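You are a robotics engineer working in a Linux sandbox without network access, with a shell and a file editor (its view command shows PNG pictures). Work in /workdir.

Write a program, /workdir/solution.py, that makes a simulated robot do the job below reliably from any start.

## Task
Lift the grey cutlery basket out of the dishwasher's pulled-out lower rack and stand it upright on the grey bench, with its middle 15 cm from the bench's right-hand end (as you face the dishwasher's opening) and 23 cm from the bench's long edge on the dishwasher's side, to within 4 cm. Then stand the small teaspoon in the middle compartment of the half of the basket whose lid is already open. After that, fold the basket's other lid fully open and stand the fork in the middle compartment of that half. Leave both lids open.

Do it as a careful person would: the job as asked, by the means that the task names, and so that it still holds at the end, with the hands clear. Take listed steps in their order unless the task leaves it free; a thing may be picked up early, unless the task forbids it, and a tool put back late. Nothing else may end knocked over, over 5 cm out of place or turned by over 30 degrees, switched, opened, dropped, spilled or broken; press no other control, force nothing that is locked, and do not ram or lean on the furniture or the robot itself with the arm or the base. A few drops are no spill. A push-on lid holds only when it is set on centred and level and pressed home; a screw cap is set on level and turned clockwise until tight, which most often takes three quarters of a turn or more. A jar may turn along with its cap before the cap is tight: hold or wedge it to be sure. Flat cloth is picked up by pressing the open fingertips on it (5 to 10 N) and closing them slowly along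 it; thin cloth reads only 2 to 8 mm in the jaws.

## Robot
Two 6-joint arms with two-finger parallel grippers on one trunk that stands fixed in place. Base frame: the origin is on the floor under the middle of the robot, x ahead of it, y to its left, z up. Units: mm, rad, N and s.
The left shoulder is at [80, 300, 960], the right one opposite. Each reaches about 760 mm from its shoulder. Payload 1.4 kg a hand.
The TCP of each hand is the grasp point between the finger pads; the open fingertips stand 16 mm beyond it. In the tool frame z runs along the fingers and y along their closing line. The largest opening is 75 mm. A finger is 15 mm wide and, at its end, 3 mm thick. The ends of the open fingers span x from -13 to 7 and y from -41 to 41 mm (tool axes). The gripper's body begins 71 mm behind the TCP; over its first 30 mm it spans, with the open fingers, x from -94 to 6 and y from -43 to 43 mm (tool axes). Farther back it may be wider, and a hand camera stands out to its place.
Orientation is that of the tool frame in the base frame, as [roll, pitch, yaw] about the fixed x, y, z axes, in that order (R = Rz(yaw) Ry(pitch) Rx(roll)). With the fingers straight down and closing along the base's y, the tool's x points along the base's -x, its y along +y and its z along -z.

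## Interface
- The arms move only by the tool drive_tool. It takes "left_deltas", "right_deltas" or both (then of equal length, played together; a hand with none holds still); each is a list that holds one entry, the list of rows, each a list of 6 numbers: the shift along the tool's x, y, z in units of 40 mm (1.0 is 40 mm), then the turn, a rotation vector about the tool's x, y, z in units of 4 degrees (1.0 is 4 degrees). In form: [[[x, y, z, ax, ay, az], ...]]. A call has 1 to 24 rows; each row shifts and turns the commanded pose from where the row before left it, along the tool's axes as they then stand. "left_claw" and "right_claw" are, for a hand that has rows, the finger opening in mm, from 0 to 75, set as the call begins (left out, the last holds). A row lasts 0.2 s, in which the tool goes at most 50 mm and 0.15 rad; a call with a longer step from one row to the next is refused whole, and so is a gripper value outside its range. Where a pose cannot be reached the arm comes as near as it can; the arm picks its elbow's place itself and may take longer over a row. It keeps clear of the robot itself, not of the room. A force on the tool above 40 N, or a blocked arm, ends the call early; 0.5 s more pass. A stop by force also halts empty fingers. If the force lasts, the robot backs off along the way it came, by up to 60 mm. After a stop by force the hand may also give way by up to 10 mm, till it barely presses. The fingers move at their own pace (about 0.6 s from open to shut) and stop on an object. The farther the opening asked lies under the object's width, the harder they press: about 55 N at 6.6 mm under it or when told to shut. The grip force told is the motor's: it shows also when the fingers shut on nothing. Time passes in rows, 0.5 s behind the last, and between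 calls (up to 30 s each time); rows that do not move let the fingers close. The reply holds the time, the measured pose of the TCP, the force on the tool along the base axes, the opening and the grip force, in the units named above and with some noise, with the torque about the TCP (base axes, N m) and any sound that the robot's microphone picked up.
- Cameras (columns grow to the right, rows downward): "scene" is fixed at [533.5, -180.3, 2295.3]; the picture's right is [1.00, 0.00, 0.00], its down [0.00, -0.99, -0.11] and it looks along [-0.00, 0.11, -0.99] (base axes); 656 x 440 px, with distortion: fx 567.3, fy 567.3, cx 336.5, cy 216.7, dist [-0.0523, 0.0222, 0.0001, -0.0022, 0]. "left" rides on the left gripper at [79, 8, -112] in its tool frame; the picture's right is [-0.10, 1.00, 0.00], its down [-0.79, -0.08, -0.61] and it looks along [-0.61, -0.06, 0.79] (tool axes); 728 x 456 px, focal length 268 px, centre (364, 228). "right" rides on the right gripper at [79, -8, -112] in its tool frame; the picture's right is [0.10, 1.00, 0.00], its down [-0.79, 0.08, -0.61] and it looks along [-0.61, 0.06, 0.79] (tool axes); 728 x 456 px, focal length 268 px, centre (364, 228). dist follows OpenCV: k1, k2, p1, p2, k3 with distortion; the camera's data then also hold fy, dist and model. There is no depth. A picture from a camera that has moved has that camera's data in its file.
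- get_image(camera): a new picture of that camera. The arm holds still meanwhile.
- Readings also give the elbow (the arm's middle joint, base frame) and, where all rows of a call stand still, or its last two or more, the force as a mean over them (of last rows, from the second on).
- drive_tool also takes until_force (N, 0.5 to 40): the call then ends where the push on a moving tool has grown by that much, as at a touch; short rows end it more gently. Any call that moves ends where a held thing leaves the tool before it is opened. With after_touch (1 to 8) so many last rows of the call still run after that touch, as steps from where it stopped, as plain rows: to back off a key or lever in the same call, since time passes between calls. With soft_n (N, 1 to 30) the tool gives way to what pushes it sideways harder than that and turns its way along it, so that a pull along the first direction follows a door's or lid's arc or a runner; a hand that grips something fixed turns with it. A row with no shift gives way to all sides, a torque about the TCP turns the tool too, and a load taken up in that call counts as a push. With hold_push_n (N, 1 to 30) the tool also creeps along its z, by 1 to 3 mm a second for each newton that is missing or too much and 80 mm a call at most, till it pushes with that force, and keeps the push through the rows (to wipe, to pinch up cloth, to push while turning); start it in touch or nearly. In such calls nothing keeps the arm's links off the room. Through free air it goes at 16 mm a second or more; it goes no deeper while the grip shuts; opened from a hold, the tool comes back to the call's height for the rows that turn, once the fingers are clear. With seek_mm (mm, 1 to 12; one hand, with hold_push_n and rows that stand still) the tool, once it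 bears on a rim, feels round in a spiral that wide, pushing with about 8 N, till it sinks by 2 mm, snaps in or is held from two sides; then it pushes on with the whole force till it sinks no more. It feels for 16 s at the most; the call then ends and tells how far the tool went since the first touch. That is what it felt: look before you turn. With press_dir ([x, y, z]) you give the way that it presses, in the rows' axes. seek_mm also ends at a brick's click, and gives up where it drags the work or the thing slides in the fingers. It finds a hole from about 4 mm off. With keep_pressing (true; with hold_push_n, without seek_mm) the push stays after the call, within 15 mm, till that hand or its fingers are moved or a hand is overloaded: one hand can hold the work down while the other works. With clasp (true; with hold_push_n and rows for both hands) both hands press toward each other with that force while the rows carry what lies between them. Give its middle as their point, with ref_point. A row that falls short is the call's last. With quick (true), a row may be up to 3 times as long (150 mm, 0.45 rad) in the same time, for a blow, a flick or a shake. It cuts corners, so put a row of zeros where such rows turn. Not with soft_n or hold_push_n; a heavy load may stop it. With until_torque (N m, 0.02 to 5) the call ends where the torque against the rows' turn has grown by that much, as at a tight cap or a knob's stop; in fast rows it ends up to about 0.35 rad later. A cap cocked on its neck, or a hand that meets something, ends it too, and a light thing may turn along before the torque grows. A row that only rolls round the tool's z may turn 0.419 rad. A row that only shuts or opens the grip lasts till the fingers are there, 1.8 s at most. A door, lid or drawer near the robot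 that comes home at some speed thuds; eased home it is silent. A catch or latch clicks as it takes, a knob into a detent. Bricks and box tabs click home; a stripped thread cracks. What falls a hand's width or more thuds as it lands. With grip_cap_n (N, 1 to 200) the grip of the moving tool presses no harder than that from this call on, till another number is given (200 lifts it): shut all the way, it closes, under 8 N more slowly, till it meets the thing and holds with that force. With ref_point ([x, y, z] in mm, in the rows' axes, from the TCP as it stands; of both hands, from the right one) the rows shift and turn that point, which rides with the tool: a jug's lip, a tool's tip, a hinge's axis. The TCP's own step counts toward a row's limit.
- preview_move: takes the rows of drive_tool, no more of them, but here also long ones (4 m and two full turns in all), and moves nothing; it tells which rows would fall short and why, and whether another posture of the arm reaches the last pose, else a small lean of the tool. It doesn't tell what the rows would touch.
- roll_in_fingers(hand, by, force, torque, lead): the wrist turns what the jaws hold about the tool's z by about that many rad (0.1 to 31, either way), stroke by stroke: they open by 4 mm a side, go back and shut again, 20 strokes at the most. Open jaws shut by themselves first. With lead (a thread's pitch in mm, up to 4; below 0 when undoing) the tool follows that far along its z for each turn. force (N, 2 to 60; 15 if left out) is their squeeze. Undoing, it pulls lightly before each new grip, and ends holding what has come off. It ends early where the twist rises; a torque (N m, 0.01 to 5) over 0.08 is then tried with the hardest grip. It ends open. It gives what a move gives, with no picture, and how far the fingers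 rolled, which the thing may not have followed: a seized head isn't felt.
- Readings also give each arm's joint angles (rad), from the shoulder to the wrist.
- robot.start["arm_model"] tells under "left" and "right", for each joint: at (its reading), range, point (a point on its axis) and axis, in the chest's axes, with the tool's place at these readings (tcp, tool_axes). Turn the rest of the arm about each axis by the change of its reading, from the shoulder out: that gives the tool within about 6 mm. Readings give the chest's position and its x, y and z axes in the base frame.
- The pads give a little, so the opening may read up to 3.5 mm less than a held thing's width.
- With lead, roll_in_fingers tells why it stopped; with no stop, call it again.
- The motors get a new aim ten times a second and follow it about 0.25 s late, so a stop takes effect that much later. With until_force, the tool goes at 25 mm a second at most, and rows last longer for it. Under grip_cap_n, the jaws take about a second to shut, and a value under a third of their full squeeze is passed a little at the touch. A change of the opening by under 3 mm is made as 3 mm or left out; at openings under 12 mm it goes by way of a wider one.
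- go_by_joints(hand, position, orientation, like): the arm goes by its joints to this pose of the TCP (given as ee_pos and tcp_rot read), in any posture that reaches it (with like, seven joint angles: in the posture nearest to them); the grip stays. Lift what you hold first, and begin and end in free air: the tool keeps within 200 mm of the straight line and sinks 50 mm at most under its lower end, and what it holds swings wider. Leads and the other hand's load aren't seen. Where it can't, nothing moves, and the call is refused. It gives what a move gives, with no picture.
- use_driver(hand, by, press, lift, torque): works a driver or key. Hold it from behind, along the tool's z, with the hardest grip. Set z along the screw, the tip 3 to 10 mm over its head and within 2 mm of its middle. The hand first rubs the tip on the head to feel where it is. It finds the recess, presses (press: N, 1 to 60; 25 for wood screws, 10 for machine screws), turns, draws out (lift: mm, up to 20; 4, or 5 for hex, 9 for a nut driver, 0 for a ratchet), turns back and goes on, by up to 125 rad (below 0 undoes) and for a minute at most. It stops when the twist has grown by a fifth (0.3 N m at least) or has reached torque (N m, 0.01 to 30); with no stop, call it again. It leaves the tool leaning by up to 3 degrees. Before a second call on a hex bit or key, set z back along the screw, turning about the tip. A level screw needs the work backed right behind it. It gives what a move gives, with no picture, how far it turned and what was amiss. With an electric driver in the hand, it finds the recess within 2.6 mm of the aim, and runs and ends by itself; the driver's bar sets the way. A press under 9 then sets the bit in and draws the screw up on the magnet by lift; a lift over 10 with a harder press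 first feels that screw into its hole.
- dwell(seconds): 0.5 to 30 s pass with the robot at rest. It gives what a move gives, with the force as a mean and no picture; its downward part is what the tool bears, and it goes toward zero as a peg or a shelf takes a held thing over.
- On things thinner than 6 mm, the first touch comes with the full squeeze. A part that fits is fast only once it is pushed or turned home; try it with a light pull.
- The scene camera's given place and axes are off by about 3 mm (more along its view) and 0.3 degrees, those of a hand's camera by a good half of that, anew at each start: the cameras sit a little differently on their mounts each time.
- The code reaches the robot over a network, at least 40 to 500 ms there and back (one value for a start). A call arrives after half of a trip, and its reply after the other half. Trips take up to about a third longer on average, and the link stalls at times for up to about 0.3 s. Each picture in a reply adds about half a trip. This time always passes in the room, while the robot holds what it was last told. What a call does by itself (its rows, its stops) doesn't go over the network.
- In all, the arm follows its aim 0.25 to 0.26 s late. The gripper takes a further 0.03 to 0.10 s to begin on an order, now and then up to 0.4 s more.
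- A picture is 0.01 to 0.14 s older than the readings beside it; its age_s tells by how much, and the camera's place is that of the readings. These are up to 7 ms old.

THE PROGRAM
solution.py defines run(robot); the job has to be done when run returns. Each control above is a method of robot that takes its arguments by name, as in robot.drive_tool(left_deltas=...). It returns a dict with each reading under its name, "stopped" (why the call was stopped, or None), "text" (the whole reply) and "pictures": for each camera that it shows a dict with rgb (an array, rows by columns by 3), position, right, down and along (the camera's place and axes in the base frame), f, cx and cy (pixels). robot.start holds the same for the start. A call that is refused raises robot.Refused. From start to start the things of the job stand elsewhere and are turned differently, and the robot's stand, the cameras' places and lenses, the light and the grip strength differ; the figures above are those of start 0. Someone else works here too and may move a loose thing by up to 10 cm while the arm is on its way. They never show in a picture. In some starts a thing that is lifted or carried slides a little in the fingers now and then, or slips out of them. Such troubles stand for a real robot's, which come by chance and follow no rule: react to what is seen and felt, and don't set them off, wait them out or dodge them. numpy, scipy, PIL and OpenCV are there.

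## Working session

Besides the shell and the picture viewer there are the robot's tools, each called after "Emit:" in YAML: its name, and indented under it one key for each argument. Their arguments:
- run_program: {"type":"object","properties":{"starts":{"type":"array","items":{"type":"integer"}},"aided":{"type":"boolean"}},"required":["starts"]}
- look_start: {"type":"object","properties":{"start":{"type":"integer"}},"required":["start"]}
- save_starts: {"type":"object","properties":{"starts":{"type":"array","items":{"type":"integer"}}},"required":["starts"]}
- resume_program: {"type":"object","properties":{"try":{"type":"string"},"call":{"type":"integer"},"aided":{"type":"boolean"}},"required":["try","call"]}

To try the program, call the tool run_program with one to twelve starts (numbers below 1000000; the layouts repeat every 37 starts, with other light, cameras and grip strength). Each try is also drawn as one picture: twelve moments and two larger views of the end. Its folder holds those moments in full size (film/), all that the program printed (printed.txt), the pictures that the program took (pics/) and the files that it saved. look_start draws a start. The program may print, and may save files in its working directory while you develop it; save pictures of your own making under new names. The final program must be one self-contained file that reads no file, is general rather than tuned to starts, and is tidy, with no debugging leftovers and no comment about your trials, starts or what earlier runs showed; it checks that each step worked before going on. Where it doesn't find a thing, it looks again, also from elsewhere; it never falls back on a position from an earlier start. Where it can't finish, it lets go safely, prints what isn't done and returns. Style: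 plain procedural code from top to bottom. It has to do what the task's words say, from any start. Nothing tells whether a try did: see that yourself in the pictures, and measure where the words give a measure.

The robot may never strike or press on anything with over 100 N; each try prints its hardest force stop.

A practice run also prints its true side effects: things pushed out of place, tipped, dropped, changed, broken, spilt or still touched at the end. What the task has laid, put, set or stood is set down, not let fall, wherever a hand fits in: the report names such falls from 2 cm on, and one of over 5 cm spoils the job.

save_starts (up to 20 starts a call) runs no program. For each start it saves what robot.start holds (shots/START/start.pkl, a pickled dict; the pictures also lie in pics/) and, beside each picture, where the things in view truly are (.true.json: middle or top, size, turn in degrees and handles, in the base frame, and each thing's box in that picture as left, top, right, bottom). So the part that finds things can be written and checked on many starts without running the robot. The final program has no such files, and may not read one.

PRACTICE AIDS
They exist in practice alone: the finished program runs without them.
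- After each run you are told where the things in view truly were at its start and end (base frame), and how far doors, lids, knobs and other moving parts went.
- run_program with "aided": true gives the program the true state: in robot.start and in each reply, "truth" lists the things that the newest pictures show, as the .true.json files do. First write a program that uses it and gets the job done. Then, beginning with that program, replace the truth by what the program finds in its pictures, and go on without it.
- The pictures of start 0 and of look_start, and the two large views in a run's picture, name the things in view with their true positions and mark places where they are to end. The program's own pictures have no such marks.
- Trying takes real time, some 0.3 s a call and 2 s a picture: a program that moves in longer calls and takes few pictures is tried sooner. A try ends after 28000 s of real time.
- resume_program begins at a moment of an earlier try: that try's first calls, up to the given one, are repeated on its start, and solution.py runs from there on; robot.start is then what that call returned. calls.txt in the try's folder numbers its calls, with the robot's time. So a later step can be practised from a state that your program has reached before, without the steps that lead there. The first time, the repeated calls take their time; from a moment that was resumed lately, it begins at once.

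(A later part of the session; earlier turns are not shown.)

```bash
cd /workdir && wc -l parts/* && cat parts/00_head* parts/10_geometry* parts/20_vision*
```

```text
   51 parts/00_head.py
  124 parts/10_geometry.py
  248 parts/20_vision.py
   98 parts/25_cutlery.py
  172 parts/30_planning.py
  188 parts/40_motion.py
  166 parts/45_looking.py
  208 parts/50_basket.py
   45 parts/55_lids.py
  201 parts/60_cutlery.py
   62 parts/90_run.py
 1563 total
"""Moves the cutlery basket from the dishwasher to the bench and stands the teaspoon and the fork in it.

Lengths are in mm, angles in rad, and a pose is a 4 x 4 matrix in the robot's base frame.
"""
import cv2
import numpy as np
from numpy.linalg import inv, norm
from scipy.optimize import least_squares
from scipy.spatial.transform import Rotation

DEG = np.pi / 180

# The robot.
SIDE = {'left': -1, 'right': 1}
UPPER_ARM, FOREARM, WRIST_LINK, HAND_LINK = 264, np.array([245., 0, 60]), 74, np.array([44, 0, 166.3])
JOINT_LOW = np.array([-2.583, -1.536, 0.035, -1.536, 0.035, -2.059])
JOINT_HIGH = np.array([3.019, 2.059, 3.054, 1.536, 3.107, 2.059])
FRICTION = np.array([0.12, 0.33, 0.3, 0.22, 0.24, 0.27]) * DEG
FINGERTIP = np.array([-3., 0, 16])
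OFFSET_SPREAD = np.array([0.6, 3, 4, 5, 2, 3]) * DEG
PARKED = np.array([0, -45, 112, 78, 90, 0]) * DEG
AT_WORK = np.array([0, 28, 103, 49, 90, 0]) * DEG

# The furniture.
BENCH_TOP, BENCH_WIDTH = 710, 730
RACK_FLOOR, RACK_GRIP_HEIGHT = 837, 1020

# The basket, in its own frame: origin under its middle, y along its handle, x toward the half that is shut at first.
BAR_MIDDLE, BAR_BOW, POST = 213.3, 13.5, 106.5
HINGE, LID_WIDTH, TAB_END, LID_OPEN = (12, 128), 70, 79, 86 * DEG
LIFT, SAG, LEANS = 200, 30, np.array([0, 3, 6, 8]) * DEG

# The cutlery as it lies, from the handle's end to the head: place along it, half width, height of its edge.
CUTLERY = {
    'teaspoon': np.array([[-70, 2.5, 4], [-67, 4.5, 3.5], [-56, 5, 3], [-40, 4.8, 4], [-10, 3.2, 9], [12, 2.6, 13], [20, 2.8, 11.5],
                          [24, 4.8, 10.5], [30, 11, 9], [38, 14.2, 8.5], [46, 14.7, 8.5], [55, 13.2, 8.5], [63, 9.8, 9], [68, 5.5, 9],
                          [70, 1, 8.5]]),
    'fork': np.array([[-97.5, 2.3, 5], [-94, 6, 4.5], [-80, 6.3, 3], [-50, 6.2, 5.5], [-20, 4.8, 9.5], [5, 3.2, 12], [15, 3.7, 13],
                      [25, 7, 12], [35, 11, 10], [45, 12.7, 6.5], [60, 13, 2.5], [80, 12.2, 10], [97.5, 10.7, 21]]),
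}
END_GRIPS = {'teaspoon': [22], 'fork': [26, 42]}
HALF = {'teaspoon': -1, 'fork': 1}

NO_LOAD = np.zeros((0, 4))
NOW, ARM, WORLD = {}, {}, {}  # the newest readings, each arm's state, and what is known of the room


class Setback(Exception):
    """A step did not go as it should."""


# ---------------------------------------------------------------- geometry and kinematics

def turn(axis, angle):
    """Rotation matrices about the x, y or z axis (0, 1, 2), for one angle or many."""
    c, s = np.cos(angle), np.sin(angle)
    i, j = (axis + 1) % 3, (axis + 2) % 3
    rot = np.zeros(np.shape(angle) + (3, 3))
    rot[..., axis, axis] = 1
    rot[..., i, i], rot[..., i, j], rot[..., j, i], rot[..., j, j] = c, -s, s, c
    return rot


def spin(vector):
    return Rotation.from_rotvec(vector).as_matrix()


def spin_vector(rot):
    return Rotation.from_matrix(rot).as_rotvec()


def unit(v):
    return v / norm(v, axis=-1, keepdims=True)


def heading(v):
    return np.arctan2(v[1], v[0])


def pose_of(position, rot=np.eye(3)):
    pose = np.zeros(np.broadcast_shapes(np.shape(position)[:-1], rot.shape[:-2]) + (4, 4))
    pose[..., :3, :3], pose[..., :3, 3], pose[..., 3, 3] = rot, position, 1
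    return pose


def upright(position, yaw):
    return pose_of(position, turn(2, yaw))


def shifted(pose, shift):
    """The pose moved along the base axes."""
    return pose_of(pose[..., :3, 3] + shift, pose[..., :3, :3])


def backed(poses, distance):
    """Tool poses drawn back along the fingers."""
    return poses @ pose_of([0, 0, -distance])


def raised(poses, heights):
    """Ways straight up from each of the poses."""
    return np.stack([shifted(poses, [0, 0, height]) for height in heights], -3)


def combinations(*values):
    return [grid.ravel() for grid in np.meshgrid(*values, indexing='ij')]


def apply(pose, points):
    return np.asarray(points, float) @ pose[:3, :3].T + pose[:3, 3]


def apply_each(poses, points):
    return points @ poses[:, :3, :3].transpose(0, 2, 1) + poses[:, None, :3, 3]


def pointing(yaw, pitch, roll=0.0):
    """Tool axes with the fingers along yaw and pitched down; at no roll the camera is underneath."""
    return turn(2, yaw) @ turn(1, pitch + np.pi / 2) @ turn(2, roll)


def between(start, end, step=25.0, turn_step=0.07):
    """Poses along the straight way from start to end, the end included."""
    twist = spin_vector(end[:3, :3] @ start[:3, :3].T)
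    shift = end[:3, 3] - start[:3, 3]
    count = int(max(norm(shift) / step, norm(twist) / turn_step)) + 1
    part = np.arange(1, count + 1)[:, None] / count
    return pose_of(start[:3, 3] + part * shift, spin(part * twist) @ start[:3, :3])


def bows(start, end, count, spread):
    """Ways from start to end: the straight one, then ever more bowed ones; spread is for x, y, z and yaw."""
    straight = between(start, end, 20, 0.08)
    swell = np.sin(np.linspace(0, np.pi, len(straight) + 1)[1:])[:, None]
    bow = np.random.default_rng(0).normal(size=(count, 1, 4)) * spread * np.linspace(0, 1, count)[:, None, None] * swell
    return pose_of(straight[:, :3, 3] + bow[..., :3], turn(2, bow[..., 3]) @ straight[:, :3, :3])


def links(hand, q):
    """Tool pose, and the shoulder, elbow, wrist and hand joints, for joint angles of shape (..., 6)."""
    side = SIDE[hand]
    swing = turn(2, side * q[..., 0])
    shoulder = [60, -300 * side, 960] + swing @ [20, 0, 0]
    elbow = shoulder + swing @ turn(1, q[..., 1]) @ [0, 0, UPPER_ARM]
    wrist = elbow + swing @ turn(1, q[..., 1] + q[..., 2] - np.pi / 2) @ FOREARM
    bend = swing @ turn(1, q[..., 1] + q[..., 2] + q[..., 3] - np.pi / 2)
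    knuckle = wrist + bend @ [WRIST_LINK, 0, 0]
    rot = bend @ turn(2, side * (np.pi / 2 - q[..., 4])) @ turn(0, side * q[..., 5]) @ turn(1, np.pi / 2)
    return pose_of(knuckle + rot @ HAND_LINK, rot), shoulder, elbow, wrist, knuckle, bend[..., 2]


def tool_at(hand, q):
    return links(hand, q)[0]


def joints_for(hand, pose):
    """Joint angles for tool poses of shape (..., 4, 4); NaN where the arm is too short."""
    side = SIDE[hand]
    x, y, z = np.moveaxis(pose[..., :3, 3] - pose[..., :3, :3] @ HAND_LINK - [60, -300 * side, 960], -1, 0)
    swing = np.arctan2(y, x)
    rot = turn(2, -swing) @ pose[..., :3, :3] @ turn(1, -np.pi / 2)
    yaw = np.arcsin(np.clip(rot[..., 1, 0], -1, 1))
    pitch = np.arctan2(-rot[..., 2, 0], rot[..., 0, 0])
    rest = turn(2, -yaw) @ turn(1, -pitch) @ rot
    out, up = np.hypot(x, y) - 20 - WRIST_LINK * np.cos(pitch), z + WRIST_LINK * np.sin(pitch)
    lower = norm(FOREARM)
    cos = (out ** 2 + up ** 2 - UPPER_ARM ** 2 - lower ** 2) / (2 * UPPER_ARM * lower)
    fold = np.arccos(np.where(np.abs(cos) <= 1, cos, np.nan))
    lift = np.arctan2(out, up) - np.arctan2(lower * np.sin(fold), UPPER_ARM + lower * np.cos(fold))
    elbow = fold + np.arctan2(FOREARM[2], FOREARM[0])
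    wrist = (pitch - lift - elbow + 1.5 * np.pi) % (2 * np.pi) - np.pi
    roll = np.arctan2(rest[..., 2, 1], rest[..., 1, 1])
    return np.stack([side * swing, lift, elbow, wrist, np.pi / 2 - side * yaw, side * roll], -1)


# ---------------------------------------------------------------- pictures

def camera_of(reply, name):
    """A picture with its lens and its pose, whose axes are the picture's right, down and along.

    Its light is the logarithm of its colours, with tint counting more than shade, and NaN where the hand hides the room.
    """
    picture = reply['pictures'][name]
    rgb, axes = np.asarray(picture['rgb'], np.float32), np.array([picture['right'], picture['down'], picture['along']]).T
    lens = np.array([[picture['f'], 0, picture['cx']], [0, picture.get('fy', picture['f']), picture['cy']], [0, 0, 1]])
    light = np.log(cv2.GaussianBlur(rgb, (0, 0), 0.6) + 8)
    return {'name': name, 'rgb': rgb, 'light': 5 * light - 4 * light.mean(2, keepdims=True), 'lens': lens,
            'dist': np.array(picture.get('dist', np.zeros(5)), float), 'pose': pose_of(picture['position'], spin(spin_vector(axes)))}


def project(cam, points):
    local = apply(inv(cam['pose']), points)
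    x, y = np.moveaxis(np.clip(local[..., :2] / np.maximum(local[..., 2:], 1e-3), -3, 3), -1, 0)
    k1, k2, p1, p2, k3 = cam['dist']
    r2 = x * x + y * y
    gain = 1 + r2 * (k1 + r2 * (k2 + r2 * k3))
    bent = [x * gain + 2 * p1 * x * y + p2 * (r2 + 2 * x * x), y * gain + 2 * p2 * x * y + p1 * (r2 + 2 * y * y)]
    return np.stack(bent, -1) * np.diag(cam['lens'])[:2] + cam['lens'][:2, 2]


def rays(cam, pixels):
    flat = cv2.undistortPoints(np.asarray(pixels, float).reshape(-1, 1, 2), cam['lens'], cam['dist'])[:, 0]
    return unit(np.c_[flat, np.ones(len(flat))]) @ cam['pose'][:3, :3].T


def on_level(cam, pixels, height):
    way, eye = rays(cam, pixels), cam['pose'][:3, 3]
    return eye + way * (height - eye[2]) / way[:, 2:]


def sample(image, pixels):
    """The image at a two-dimensional array of pixel places; NaN outside it."""
    return cv2.remap(image, pixels.astype(np.float32), None, cv2.INTER_LINEAR,
                     borderMode=cv2.BORDER_CONSTANT, borderValue=(np.nan,) * 4)


def hide_hand(cam, tool, opening):
    """Marks the part of a hand camera's picture that shows the hand itself."""
    finger = np.array([[7, -2, 18], [7, 6, 18], [-10, -2, 18], [8, 26, -48], [8, 30, -72], [8, -2, -72], [-95, -2, -55]]) + [0, opening / 2, 0]
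    body = [(x, y, z) for x in (-95, 10) for y in (-48, 48) for z in (-65, -150)]
    for part in (finger, finger * [1, -1, 1], body):
        cv2.fillConvexPoly(cam['light'], cv2.convexHull(np.int32(project(cam, apply(tool, part)))), (np.nan,) * 3)


def in_view(cam, pixels):
    return np.isfinite(sample(cam['light'], pixels[None])[0, :, 0])


def edge_misfit(cam):
    """A function that tells how far each straight edge in the picture is from running in given directions."""
    grey = np.uint8(255 * (cam['rgb'].mean(2) / 255) ** 0.7)
    ends = cv2.createLineSegmentDetector().detect(grey)[0][:, 0]
    length = norm(ends[:, :2] - ends[:, 2:], axis=1)
    useful = (length > 18) & in_view(cam, (ends[:, :2] + ends[:, 2:]) / 2)
    ends, length = ends[useful], length[useful]
    first, second = rays(cam, ends[:, :2]), rays(cam, ends[:, 2:])
    normal, middle = unit(np.cross(first, second)), unit(first + second)

    def misfit(directions):
        error = directions @ normal.T / np.sqrt(np.maximum(1 - (directions @ middle.T) ** 2, 0.01))
        return np.take_along_axis(error, np.abs(error).argmin(-2)[..., None, :], -2)[..., 0, :]
    return misfit, length


def level_directions(cam):
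    """Yaws in a quarter turn, and how much straight edge runs along or across each."""
    misfit, length = edge_misfit(cam)
    yaws = np.arange(0, 90, 0.1) * DEG
    return yaws, np.exp(-(misfit(turn(2, -yaws)[:, :2]) / 0.015) ** 2) @ length


def camera_twist(cam, yaws):
    """The small rotation that squares the picture with the room's edges, and its covariance."""
    misfit, length = edge_misfit(cam)
    room = np.vstack([turn(2, -yaw)[:2] for yaw in yaws] + [[0, 0, 1]])
    tries = np.mgrid[-9:10, -9:10, -9:10].reshape(3, -1).T * DEG
    support = np.concatenate([np.exp(-(misfit(room @ spin(part)) / 0.015) ** 2) @ length for part in np.array_split(tries, 20)])
    fit = least_squares(lambda twist: misfit(room @ spin(twist)) * np.sqrt(length) / 0.04, tries[support.argmax()], loss='cauchy')
    return fit.x, inv(fit.jac.T @ fit.jac + np.eye(3))


# ---------------------------------------------------------------- finding the basket and the furniture

def teal_patches(cam):
    """The outlines of the teal things in the picture, as arrays of pixel places."""
    red, green, blue = cv2.split(cv2.GaussianBlur(cam['rgb'], (0, 0), 0.7))
    teal = (np.minimum(green, 1.3 * blue) - red) / (green + red + 16)
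    teal = (teal - np.percentile(teal[teal < 0.08], 75)) * (blue < 1.4 * green)
    level = np.maximum(0.06, 0.4 * cv2.dilate(teal, np.ones((5, 5))))
    fine = np.uint8(cv2.resize(teal - level, None, fx=2, fy=2) > 0)
    outlines = cv2.findContours(fine, cv2.RETR_EXTERNAL, cv2.CHAIN_APPROX_NONE)[0]
    return [outline[:, 0] / 2 - 0.25 for outline in outlines if cv2.contourArea(outline) > 60]


def handle_distance(points):
    """Signed distance from points in the basket's frame to its arched handle."""
    x, y, z = np.abs(points[..., 0]), np.abs(points[..., 1]), points[..., 2]
    arch = np.abs(np.maximum(z - BAR_MIDDLE + BAR_BOW * (y / POST) ** 2, y - POST))
    across, through = x - 6.8, np.maximum(arch - 2.3, 131 - z)
    return np.hypot(np.maximum(across, 0), np.maximum(through, 0)) + np.minimum(np.maximum(across, through), 0) - 3.4


def nearest_to_handle(basket, eyes, ways):
    """For each ray, the point where it comes closest to the handle, in the basket's frame."""
    eyes, ways = apply(inv(basket), eyes)[:, None], (ways @ basket[:3, :3])[:, None]
    depth = np.sum(([0, 0, 180] - eyes) * ways, -1)
    for steps in (np.arange(-130, 131, 4), np.arange(-3, 3.1, 0.75)):
        points = eyes + (depth + steps)[..., None] * ways
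        depth = depth + steps[handle_distance(points).argmin(1), None]
    return (eyes + depth[..., None] * ways)[:, 0], depth[:, 0]


def outline_rays(cam, basket, within):
    """For the teal outlines near the handle: eye, ray, outward direction and angle per pixel, one row a point."""
    rows = [np.zeros((0, 10))]
    for outline in teal_patches(cam):
        outward = unit(np.roll(outline, -4, 0) - np.roll(outline, 4, 0) + 1e-6)[:, ::-1] * [-1, 1]
        chosen = np.flatnonzero(in_view(cam, outline + 2 * outward))[::1 + len(outline) // 400]
        if len(chosen) > 20:
            way = rays(cam, outline[chosen])
            eye, beside = np.tile(cam['pose'][:3, 3], (len(way), 1)), rays(cam, (outline + outward)[chosen]) - way
            near = handle_distance(nearest_to_handle(basket, eye, way)[0]) < within
            rows.append(np.c_[eye, way, unit(beside), norm(beside, axis=1)][near & (near.mean() > 0.3)])
    return np.vstack(rows)


def fit_basket(cam, basket, spread):
    """The basket's pose from the outline of its handle, or None.

    spread tells how far the guess may be off: along the basket's x, y and z, then about them.
    A seventh unknown is by how many pixels the light makes the handle look stouter.
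    """
    rows = outline_rays(cam, basket, 2.5 * spread[0] + 10)
    if len(rows) < 60:
        return None
    bar, change, spread = pose_of([0, 0, BAR_MIDDLE]), np.zeros(7), np.r_[spread, 0.4]
    for loose in np.r_[np.geomspace(1.5 * spread[0], 0.3, 24), [0.3] * 6]:
        found = basket @ bar @ pose_of(change[:3], spin(change[3:6])) @ inv(bar)
        points, depth = nearest_to_handle(found, rows[:, :3], rows[:, 3:6])
        pixel = np.abs(depth) * rows[:, 9]
        error = handle_distance(points) - change[6] * pixel
        normal = handle_distance(points[:, None] + 0.3 * np.eye(3)) - handle_distance(points[:, None] - 0.3 * np.eye(3))
        way, outward = rows[:, 3:6] @ found[:3, :3], rows[:, 6:9] @ found[:3, :3]
        normal = unit(normal - way * np.sum(normal * way, 1, keepdims=True) + 1e-9)
        facing = np.sum(normal * outward, 1) > 0.6
        slope, scale = np.c_[normal, np.cross(points - bar[:3, 3], normal), pixel], np.hypot(loose, 0.7 * pixel)
        weight = 0.2 * facing / (scale * (1 + (error / scale / 1.5) ** 2)) ** 2
        stiffness = slope.T @ (slope * weight[:, None]) + np.diag(1 / np.square(spread))
        change = change + np.linalg.solve(stiffness, slope.T @ (weight * error) - change / np.square(spread))
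    close = facing & (np.abs(error) < 0.6 + pixel)
    fit_basket.info = close.mean(), change[6], np.ptp(points[close, 1]) if close.any() else 0  #D
    return found if close.mean() > 0.35 and np.ptp(points[close, 1]) > 70 else None


def hinge(basket, half, angle):
    """The frame of the lid of one half (+1 or -1): x runs from the hinge to the tab, z is the lid's upper face."""
    return basket @ upright([half * HINGE[0], 0, HINGE[1]], np.pi * (half < 0)) @ pose_of([0, 0, 0], turn(1, -angle))


def lid_angle(cam, basket, half):
    """The angle at which the grid of the lid fits the picture best, and how well it fits there."""
    ribs = [(x, y, 0, 0, 1) for x in (10, 24, 45, 58) for y in np.arange(-97.5, 98, 15)]
    bars = [(x, y, 0, 1, 0) for x in (35, LID_WIDTH - 1.5) for y in np.arange(-90, 91, 15)]
    grid = np.array(ribs + bars)
    across, along = 4.5 * grid[:, [3, 4, 2]], 4 * grid[:, [4, 3, 2]]
    shifts = np.mgrid[-3:3.1:1.5, -4:4.1:1.33, 0:1].reshape(3, -1).T[:, None]
    light = cam['light'].mean(2)
    fits = []
    for angle in np.arange(-2, 92, 0.75) * DEG:
        lid = hinge(basket, half, angle)
        middle, *round_it = (sample(light, project(cam, apply(lid, grid[:, :3] + shifts + step)))
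                             for step in (0, across, -across, along, -along))
        change = np.tanh(np.abs(np.array(round_it) - middle) / 0.3)
        fits.append((np.nan_to_num(change[:2].min(0) - change[2:].mean(0)).mean(1).max(), angle))
    return max(fits)[::-1]


def teal_bars(cam, height):
    """Middle, yaw and length of each slender teal thing, taken to lie at the given height."""
    bars = []
    for outline in teal_patches(cam):
        flat = np.float32(on_level(cam, outline, height)[:, :2])
        along = cv2.fitLine(flat, cv2.DIST_HUBER, 0, 0.01, 0.01)[:2, 0]
        lengthwise, crosswise = flat @ along, flat @ [-along[1], along[0]]
        if np.ptp(lengthwise) > 120:
            middle = turn(2, heading(along)) @ [(lengthwise.min() + lengthwise.max()) / 2, np.median(crosswise), height]
            bars.append((middle, heading(along), np.ptp(lengthwise)))
    return bars


def find_dishwasher(cam):
    """Poses of the rack's grip (y points the way the rack is pulled out) and of the basket behind it."""
    yaws, support = level_directions(cam)
    for grip, grip_yaw, grip_length in teal_bars(cam, RACK_GRIP_HEIGHT):
        for bar, bar_yaw, bar_length in teal_bars(cam, RACK_FLOOR + BAR_MIDDLE):
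            if abs(np.cos(bar_yaw - grip_yaw)) > 0.5 or norm(grip - bar) > 300 or bar_length < grip_length + 15:
                continue
            off = (yaws - grip_yaw + np.pi / 4) % (np.pi / 2) - np.pi / 4
            yaw = grip_yaw + off[np.argmax(support * (np.abs(off) < 5 * DEG))]
            yaw += np.pi * (turn(2, yaw)[:, 1] @ (grip - bar) < 0)
            across = bar_yaw + np.pi / 2
            across += np.pi * (turn(2, across)[:, 0] @ bar > 0)
            basket = fit_basket(cam, upright(bar - [0, 0, BAR_MIDDLE], across), [10, 10, 1, 0.01, 0.01, 0.1])
            if basket is not None:
                return upright(grip * [1, 1, 0], yaw), basket
    return None


def plan_view(cam, frame, xs, ys):
    """The picture laid flat on the frame's xy plane; rows run along ys and columns along xs."""
    x, y = np.meshgrid(xs, ys)
    return sample(cam['rgb'], project(cam, apply(frame, np.stack([x, y, 0 * x], -1))))


def find_bench(cam, washer):
    """Pose of the bench top's corner between its right-hand end and its edge on the dishwasher's side.

    x runs along that edge and y across the bench.
    """
    yaws, support = level_directions(cam)
    off = (yaws - heading(washer[:, 0]) + np.pi / 4) % (np.pi / 2) - np.pi / 4
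    best, corner = 0, None
    for _ in range(2):
        peak = off[support.argmax()]
        support = support * (np.abs(off - peak) > 4 * DEG)
        frame = upright(washer[:3, 3] + [0, 0, BENCH_TOP], heading(washer[:, 0]) + peak)
        xs, ys = np.arange(-1000, 600, 2.0), np.arange(-600, 900, 2.0)
        view = cv2.GaussianBlur(plan_view(cam, frame, xs, ys), (0, 0), 1)
        light = np.log(view.mean(2) + 4)
        tint = (view[..., 0] - view[..., 2]) / (view.sum(2) + 12)
        front = norm(np.stack(np.meshgrid(xs, ys - 350), -1), axis=2) < 110
        unlike = np.maximum(np.abs(tint - np.nanmedian(tint[front])) / 0.14, (np.nanmedian(light[front]) - light) / 1.8)
        grey = np.clip(1.5 - 2 * unlike, 0, 1)
        end = np.nansum(grey[:, 4:] - grey[:, :-4], 0)
        edge = np.nansum(grey[4:] - grey[:-4], 1)
        span = BENCH_WIDTH // 2
        edges = edge[:-span] - edge[span:]
        if min(end.max(), edges.max()) > max(best, 60):
            best = min(end.max(), edges.max())
            corner = frame @ pose_of([xs[end.argmax() + 2], ys[edges.argmax() + 2], 0])
    return corner
```

```bash
cd /workdir && cat parts/25_cutlery* parts/30_planning*
```

```text
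# ---------------------------------------------------------------- finding the cutlery

def outline_of(name):
    """Points all round a piece of cutlery, in its own frame, and their outward normals."""
    shape = CUTLERY[name]
    loop = np.vstack([shape, shape[::-1] * [1, -1, 1], shape[:1]])
    run = np.r_[0, np.cumsum(norm(np.diff(loop, axis=0), axis=1))]
    places = np.arange(0, run[-1], 2.5)
    points, ahead = (np.stack([np.interp(places + more, run, column) for column in loop.T], 1) for more in (0, 0.1))
    return points, unit((ahead - points)[:, [1, 0, 2]] * [-1, 1, 0])


def outline_strength(cam, points, normals, poses, width):
    """For each pose, how well the picture has an edge all along the outline and a calm surface beyond."""
    edge, beside = (project(cam, apply_each(poses, spots)) for spots in (points, points + width * normals))
    inside, outside, beyond = (sample(cam['light'], edge + out * (beside - edge)) for out in (-1, 1, 3))
    shading = outside - beyond
    signs = np.nan_to_num(np.tanh(norm(inside - outside - 0.8 * shading, axis=2)) - np.tanh(norm(shading, axis=2)))
    headward = points[:, 0] > np.percentile(points[:, 0], 58)
    parts = np.array([np.average(signs, 1, 1e-6 + (1 + 3 * normals[:, 0] ** 2) * (side * points[:, 1] > 0) * end)
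                      for side in (1, -1) for end in (headward, ~headward)])
    return parts.mean(0) - 0.7 * parts.std(0)


def fit_outline(cam, points, normals, pose, spread):
    """The pose near a guess at which the outline fits best, and its strength; spread is in the pose's axes."""
    pixel = norm(pose[:3, 3] - cam['pose'][:3, 3]) / cam['lens'][0, 0]
    random, middle, deviation = np.random.default_rng(0), np.zeros(6), np.diag(spread)
    for width in np.geomspace(max(2.6, pixel), np.clip(2 * pixel, 1, max(1.65, pixel)), 9):
        tries = middle + random.normal(size=(400, 6)) @ deviation
        strength = outline_strength(cam, points, normals, pose @ pose_of(tries[:, :3], spin(tries[:, 3:])), width)
        best = tries[np.argsort(0.002 * np.square(tries / spread).sum(1) - strength)[:30]]
        middle, deviation = best.mean(0), np.linalg.cholesky(np.cov(best.T) + np.diag(np.square(spread)) * 1e-4).T
    pose = pose @ pose_of(middle[:3], spin(middle[3:]))
    return pose, outline_strength(cam, points, normals, pose[None], width)[0]


def track_piece(cam, name, pose, pivot, spread):
    """Like fit_outline, for as much of a piece as is in view; spread is about a pivot in the piece's frame."""
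    points, normals = outline_of(name)
    seen = in_view(cam, project(cam, apply(pose, points + 5 * normals))) & in_view(cam, project(cam, apply(pose, points + [6, 0, 0])))
    if seen.sum() < 30:
        return pose, 0
    found, strength = fit_outline(cam, points[seen] - pivot, normals[seen], pose @ pose_of(pivot), spread)
    return found @ pose_of(-pivot), strength


def within_bench(places):
    """How far each place is inside the bench's edges."""
    along, across = np.moveaxis(apply(inv(WORLD['bench']), places)[..., :2], -1, 0)
    return np.min([along, across, BENCH_WIDTH - across], 0)


def bare_bench(cam, places):
    """Whether each place is on the bench top and not hidden from the camera by the robot, the dishwasher or the basket."""
    eye, bare = cam['pose'][:3, 3], within_bench(places) > 2
    inverses, sizes = around_basket(cam['name'], 'bench', *CUTLERY)
    body, size = box(WORLD['basket'], (-90, 90), (-120, 120), (0, 135))
    for inverse, size in zip([*inverses, inv(body)], [*sizes, size]):
        size, start, way = size + 8, apply(inverse, eye), (places[::3, ::3] - eye) @ inverse[:3, :3].T + 1e-6
        enter, leave = np.sort([(-size - start) / way, (size - start) / way], 0)
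        passes = np.maximum(enter.max(-1), 0) > np.minimum(leave.min(-1), 1)
        bare &= np.kron(passes, np.ones((3, 3), bool))[:len(places), :len(places)]
    return bare


def find_cutlery(cam, centre, reach, height_doubt):
    """(merit, name, pose) of what looks like a fork or a teaspoon within reach of a place, the likeliest first."""
    step = 2.0
    span = np.arange(-reach - 120, reach + 120, step)
    places = np.stack([*np.meshgrid(span + centre[0], span + centre[1]), np.full((len(span), len(span)), BENCH_TOP)], -1)
    view = sample(cam['light'], project(cam, places + [0, 0, 7]))
    known = np.isfinite(view).all(2) & bare_bench(cam, places)
    if not known.any():
        return []
    view[~known] = np.median(view[known], 0)
    ground = cv2.medianBlur(np.uint8(np.clip(view * 36, 0, 255)), 25) / 36
    odd = np.float32(np.tanh(norm(view - ground, axis=2) / 0.8) * known)
    allowed = known & (norm(places[..., :2] - centre[:2], axis=2) < reach) & (within_bench(places) > 20)
    finds = []
    for name in CUTLERY:
        matches, tried = [], []
        for yaw in np.arange(0, 360, 4) * DEG:
            body = np.zeros((115, 115), np.uint8)
            cv2.fillPoly(body, [np.int32(((outline_of(name)[0] @ turn(2, yaw).T)[:, :2] / step + 57) * 16)], 1, shift=4)
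            ring = cv2.dilate(body, np.ones((11, 11))) - cv2.dilate(body, np.ones((3, 3)))
            score = cv2.filter2D(odd, -1, np.float32(body / body.sum() - 1.5 * ring / ring.sum())) * allowed
            matches.append((score.max(), places.reshape(-1, 3)[score.argmax()], yaw))
        for score, place, yaw in sorted(matches, key=lambda match: -match[0]):
            if len(tried) < 4 and score > 0.1 and all(norm(place - p) > 40 or np.cos(yaw - y) < 0.9 for p, y in tried):
                tried.append((place, yaw))
                pose, strength = fit_outline(cam, *outline_of(name), upright(place, yaw), [7, 3, height_doubt, 1e-3, 1e-3, 0.05])
                finds.append((strength * (1.15 if name == 'fork' else 1), name, pose))
    distinct = []
    for find in sorted(finds, key=lambda find: -find[0]):
        if all((np.abs(apply(inv(pose), find[2][:3, 3])[:2]) > [90, 20]).any() for _, _, pose in distinct):
            distinct.append(find)
    return distinct
# ---------------------------------------------------------------- keeping clear of things

def box(pose, xs, ys, zs):
    spans = np.array([xs, ys, zs], float)
    return pose @ pose_of(spans.mean(1)), np.ptp(spans, axis=1) / 2


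def obstacles(hand, skip=(), **supposed):
    """Boxes round all that this hand's arm must not meet, but for the named things, in the room as known or as supposed."""
    world, base = {**WORLD, **supposed}, np.eye(4)
    things = {'robot': [box(base, (-80, 162), (-432, 432), (793, 856)), box(base, (-40, 40), (-40, 40), (856, 2000))]
              + [box(base, (12, 108), (y - 48, y + 48), (856, 925)) for y in (-300, 300)]}
    for beside in set(SIDE) - {hand}:
        tool, shoulder, elbow, wrist = links(beside, read_joints(beside) + ARM[beside]['offset'])[:4]
        things['arm', beside] = [box(tool, (-100, 100), (-62, 62), (-240, 16))]
        for a, b in ((shoulder, elbow), (elbow, wrist)):
            along = turn(2, heading(b - a)) @ turn(1, np.arccos(unit(b - a)[2]))
            things['arm', beside].append(box(pose_of(a, along), (-60, 60), (-45, 45), (-45, norm(b - a) + 45)))
    if 'bench' in world:
        washer = world['washer']
        things['bench'] = [box(world['bench'], (0, 1700), (0, BENCH_WIDTH), (-100, 0))]
        things['washer'] = [box(washer, (-300, 300), (-500, 138), (BENCH_TOP, 790)), box(washer, (-275, 275), (-500, 110), (790, 835)),
                            box(washer, (-305, 305), (-1100, -478), (0, 1650)), box(washer, (-95, 95), (-15, 12), (950, 1032))]
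        things['rack'] = [box(washer, (-260, 260), (-500, 8), (835, 980))]
    if 'basket' in world:
        basket = world['basket']
        things['basket'] = [box(basket, (-3, 3), (-113, 113), (0, 120)), box(basket, (-13, 13), (-113, 113), (120, 131))]
        things['bar'] = [box(basket, (-10, 10), (-45, 45), (205, 219))]
        for half in (1, -1):
            things['basket'] += [box(basket, (half * 76, half * 81), (-113, 113), (0, 128)),
                                 box(basket, (-81, 81), (half * 28, half * 113), (0, 90)),
                                 box(basket, (-81, 81), (half * 108, half * 113), (90, 128)),
                                 box(basket, (-10, 10), (half * 100, half * 113), (128, 207))]
            things['bar'].append(box(basket, (-10, 10), (half * 45, half * 100), (196, 216)))
            lid = hinge(basket, half, world['lids'][half])
            things['basket'] += [box(lid, (0, LID_WIDTH), (-99, 99), (-3, 3)), box(lid, (LID_WIDTH, TAB_END), (-20, 20), (-3, 3))]
    for name, pose in world['lying'].items():
        things[name] = [box(pose, CUTLERY[name][[0, -1], 0], (-14, 14), (0, CUTLERY[name][:, 2].max()))]
    for name, half in world['standing'].items():
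        things[name] = [box(world['basket'], (half * 10, half * 110), (-60, 60), (90, np.ptp(CUTLERY[name][:, 0])))]
    boxes = [one for name, group in things.items() if name not in skip for one in group]
    return inv(np.array([pose for pose, _ in boxes])), np.array([size for _, size in boxes])


def around_basket(hand, *more):
    return obstacles(hand, skip=('basket', 'bar', *WORLD['standing'], *more))


def hand_balls(claw):
    """Balls (x, y, z, radius) in the tool frame that stand for the hand; those of the fingertips come first."""
    fin = [(5, 14), (-8, 14), (5, 5), (-15, 5), (5, -5), (-25, -5), (5, -15), (-35, -15), (5, -25), (-20, -25), (-46, -25),
           (5, -35), (-57, -35), (5, -45), (-30, -45), (-72, -45), (4, -55), (-20, -55), (-45, -55), (-70, -55), (-91, -55)]
    balls = [(x, side * (claw / 2 + 2 + face * 0.3 * (14 - z)), z, 2) for x, z in fin for side in (1, -1) for face in (0, 1)]
    balls += [(x, y, -73, 12) for x in (-6, -32, -58, -84) for y in (-34, -11, 11, 34)]
    balls += [(-44, 0, z, 31) for z in (-105, -135, -165)]
    return np.array(balls + [(x, 0, -112, 12) for x in (0, 20, 40, 60)] + [(87, 0, -114, 22)], float)


def balls_of(name):
    """Balls round the basket's foot and rim or along a piece's edge, in its own frame."""
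    if name in CUTLERY:
        return np.array([(*point, 1.5) for point in outline_of(name)[0][::3]])
    ring = [(x, y) for x in (-76, 76) for y in (-108, -54, 0, 54, 108)] + [(x, y) for x in (-25, 25) for y in (-108, 108)]
    return np.array([(x, y, z, 5) for x, y in ring for z in (5, 70, 123)], float)


def carried(name, grip):
    """A thing's balls as seen from the tool that grips it so."""
    balls = balls_of(name)
    return np.c_[apply(inv(grip), balls[:, :3]), balls[:, 3]]


def arm_balls(hand, q, claw, load):
    """Centres and radii of balls round the hand, its load and the arm, for joint angles of shape (n, 6)."""
    tool, shoulder, elbow, wrist, knuckle, motor = links(hand, q)
    local = np.vstack([hand_balls(claw), load])
    centres = apply_each(tool, local[:, :3])
    limbs = [(knuckle + 70 * motor, 38), (wrist + 50 * motor, 35), (wrist, 42), (elbow, 55), ((shoulder + elbow) / 2, 40)]
    limbs += [(elbow + part * (wrist - elbow), 38) for part in (0.2, 0.4, 0.6, 0.8)]
    return np.concatenate([centres, np.stack([c for c, _ in limbs], 1)], 1), np.r_[local[:, 3], [r for _, r in limbs]]


def box_distance(boxes, points):
    """Signed distance from each point to the nearest box."""
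    flat, nearest = points.reshape(-1, 3).T.astype(np.float32), np.inf
    for inverse, size in zip(*map(np.float32, boxes)):
        over = np.abs(inverse[:3, :3] @ flat + inverse[:3, 3:]) - size[:, None]
        nearest = np.minimum(nearest, np.sqrt(np.square(np.maximum(over, 0)).sum(0)) + np.minimum(over.max(0), 0))
    return nearest.reshape(points.shape[:-1])


def room_to_stand(name, poses):
    """The room round a thing in each of these poses on the bench, toward other things and toward the bench's edges."""
    balls = balls_of(name)
    points = apply_each(poses, balls[:, :3])
    boxes = around_basket(None, 'bench') if name == 'basket' else obstacles(None, skip=('bench', name))
    return np.minimum(box_distance(boxes, points) - balls[:, 3], within_bench(points)).min(1)


def clearance(hand, q, boxes, claw, load=NO_LOAD, tips=True):
    """The room that the arm has at each set of joint angles, toward the boxes and toward its own links."""
    centres, radii = arm_balls(hand, q + ARM[hand]['offset'], claw, load)
    gaps = (box_distance(boxes, centres) - radii)[:, 0 if tips else 16:].min(1)
    shoulder, elbow, wrist = links(hand, q + ARM[hand]['offset'])[1:4]
    outlying = np.r_[0, len(hand_balls(claw)) - 1 + np.arange(len(load) + 1)]
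    for a, b in ((shoulder - [0, 0, 60], elbow), (elbow, wrist)):
        offset, limb = centres[:, outlying] - a[:, None], (b - a)[:, None]
        part = np.clip((offset * limb).sum(2) / np.square(limb).sum(2), 0, 1)[..., None]
        gaps = np.minimum(gaps, (norm(offset - part * limb, axis=2) - radii[outlying] - 35).min(1))
    outward = np.sum((links(hand, q)[4] - shoulder) * turn(2, SIDE[hand] * q[:, 0])[:, :, 0], 1)
    return np.minimum(gaps, outward - 10)


def joint_room(q):
    """How far the nearest joint is from its limit, or the elbow from being straight."""
    return np.nan_to_num(np.minimum(np.minimum(q - JOINT_LOW, JOINT_HIGH - q).min(-1), q[..., 2] - 0.42), nan=-1)


def ease(hand, poses, boxes, claw, load=NO_LOAD, tips=True):
    """A mark in mm for each of n ways through k tool poses, shape (n, k, 4, 4); above zero it can be done."""
    q = joints_to_reach(hand, poses)
    marks = 200 * (joint_room(q).min(1) - 1.5 * DEG)
    able = marks > 0
    if able.any():
        gaps = clearance(hand, q[able].reshape(-1, 6), boxes, claw, load, tips)
        marks[able] = np.minimum(marks[able], gaps.reshape(able.sum(), -1).min(1))
    return marks


def whim(count):
    """Random additions to marks, which grow with each setback so that a choice that failed is not made for ever."""
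    return np.random.default_rng(WORLD['setbacks']).normal(size=count) * min(2 * WORLD['setbacks'], 6)


def joint_way(start, end, step):
    """Joint angles from start to end, the end included, so close that the tool moves by about step between them."""
    count = int(np.abs(end - start) @ [400, 350, 300, 200, 150, 60] / step) + 1
    return np.linspace(start, end, count + 1)[1:]


def route(hand, start, goal):
    """Sets of joint angles that lead to the goal through free air, or None."""
    boxes, claw, load = obstacles(hand), ARM[hand]['claw'], ARM[hand]['load']
    ends = np.array([start, goal])
    end_gaps = clearance(hand, ends, boxes, claw, load)

    def free(a, b):
        q = joint_way(a, b, 25)
        needed = np.minimum(30, (end_gaps - 3 + 50 * norm(q[:, None] - ends, axis=2)).min(1))
        return all((clearance(hand, q[k::4], boxes, claw, load) > needed[k::4]).all() for k in range(min(4, len(q))))

    def straightened(way):
        if len(way) < 3:
            return way[1:]
        skip = next(k for k in range(len(way) - 1, 0, -1) if k == 1 or free(way[0], way[k]))
        return [way[skip]] + straightened(way[skip:])

    if free(start, goal):
        return [goal]
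    random, trees = np.random.default_rng(len(ARM[hand]['trail'])), ([[start]], [[goal]])
    for k in range(800):
        own, opposite = trees[k % 2], trees[1 - k % 2]
        way = own[-1 if random.random() < 0.5 else random.integers(len(own))]
        vias = np.clip(way[-1] + random.normal(size=(16, 6)) * random.uniform(0.05, 0.35), JOINT_LOW + 3 * DEG, JOINT_HIGH - 3 * DEG)
        worth = np.minimum(clearance(hand, vias, boxes, claw, load), 70) - 30 * norm(vias - opposite[0][0], axis=1)
        via = vias[np.argmax(worth - 1000 * (joint_room(vias) < 0))]
        if free(way[-1], via):
            own.append(way + [via])
            for onward in (opposite[0], min(opposite, key=lambda other_way: norm(other_way[-1] - via))):
                if free(via, onward[-1]):
                    return straightened((own[-1] + onward[::-1])[::1 - 2 * (k % 2)])
    return None
```

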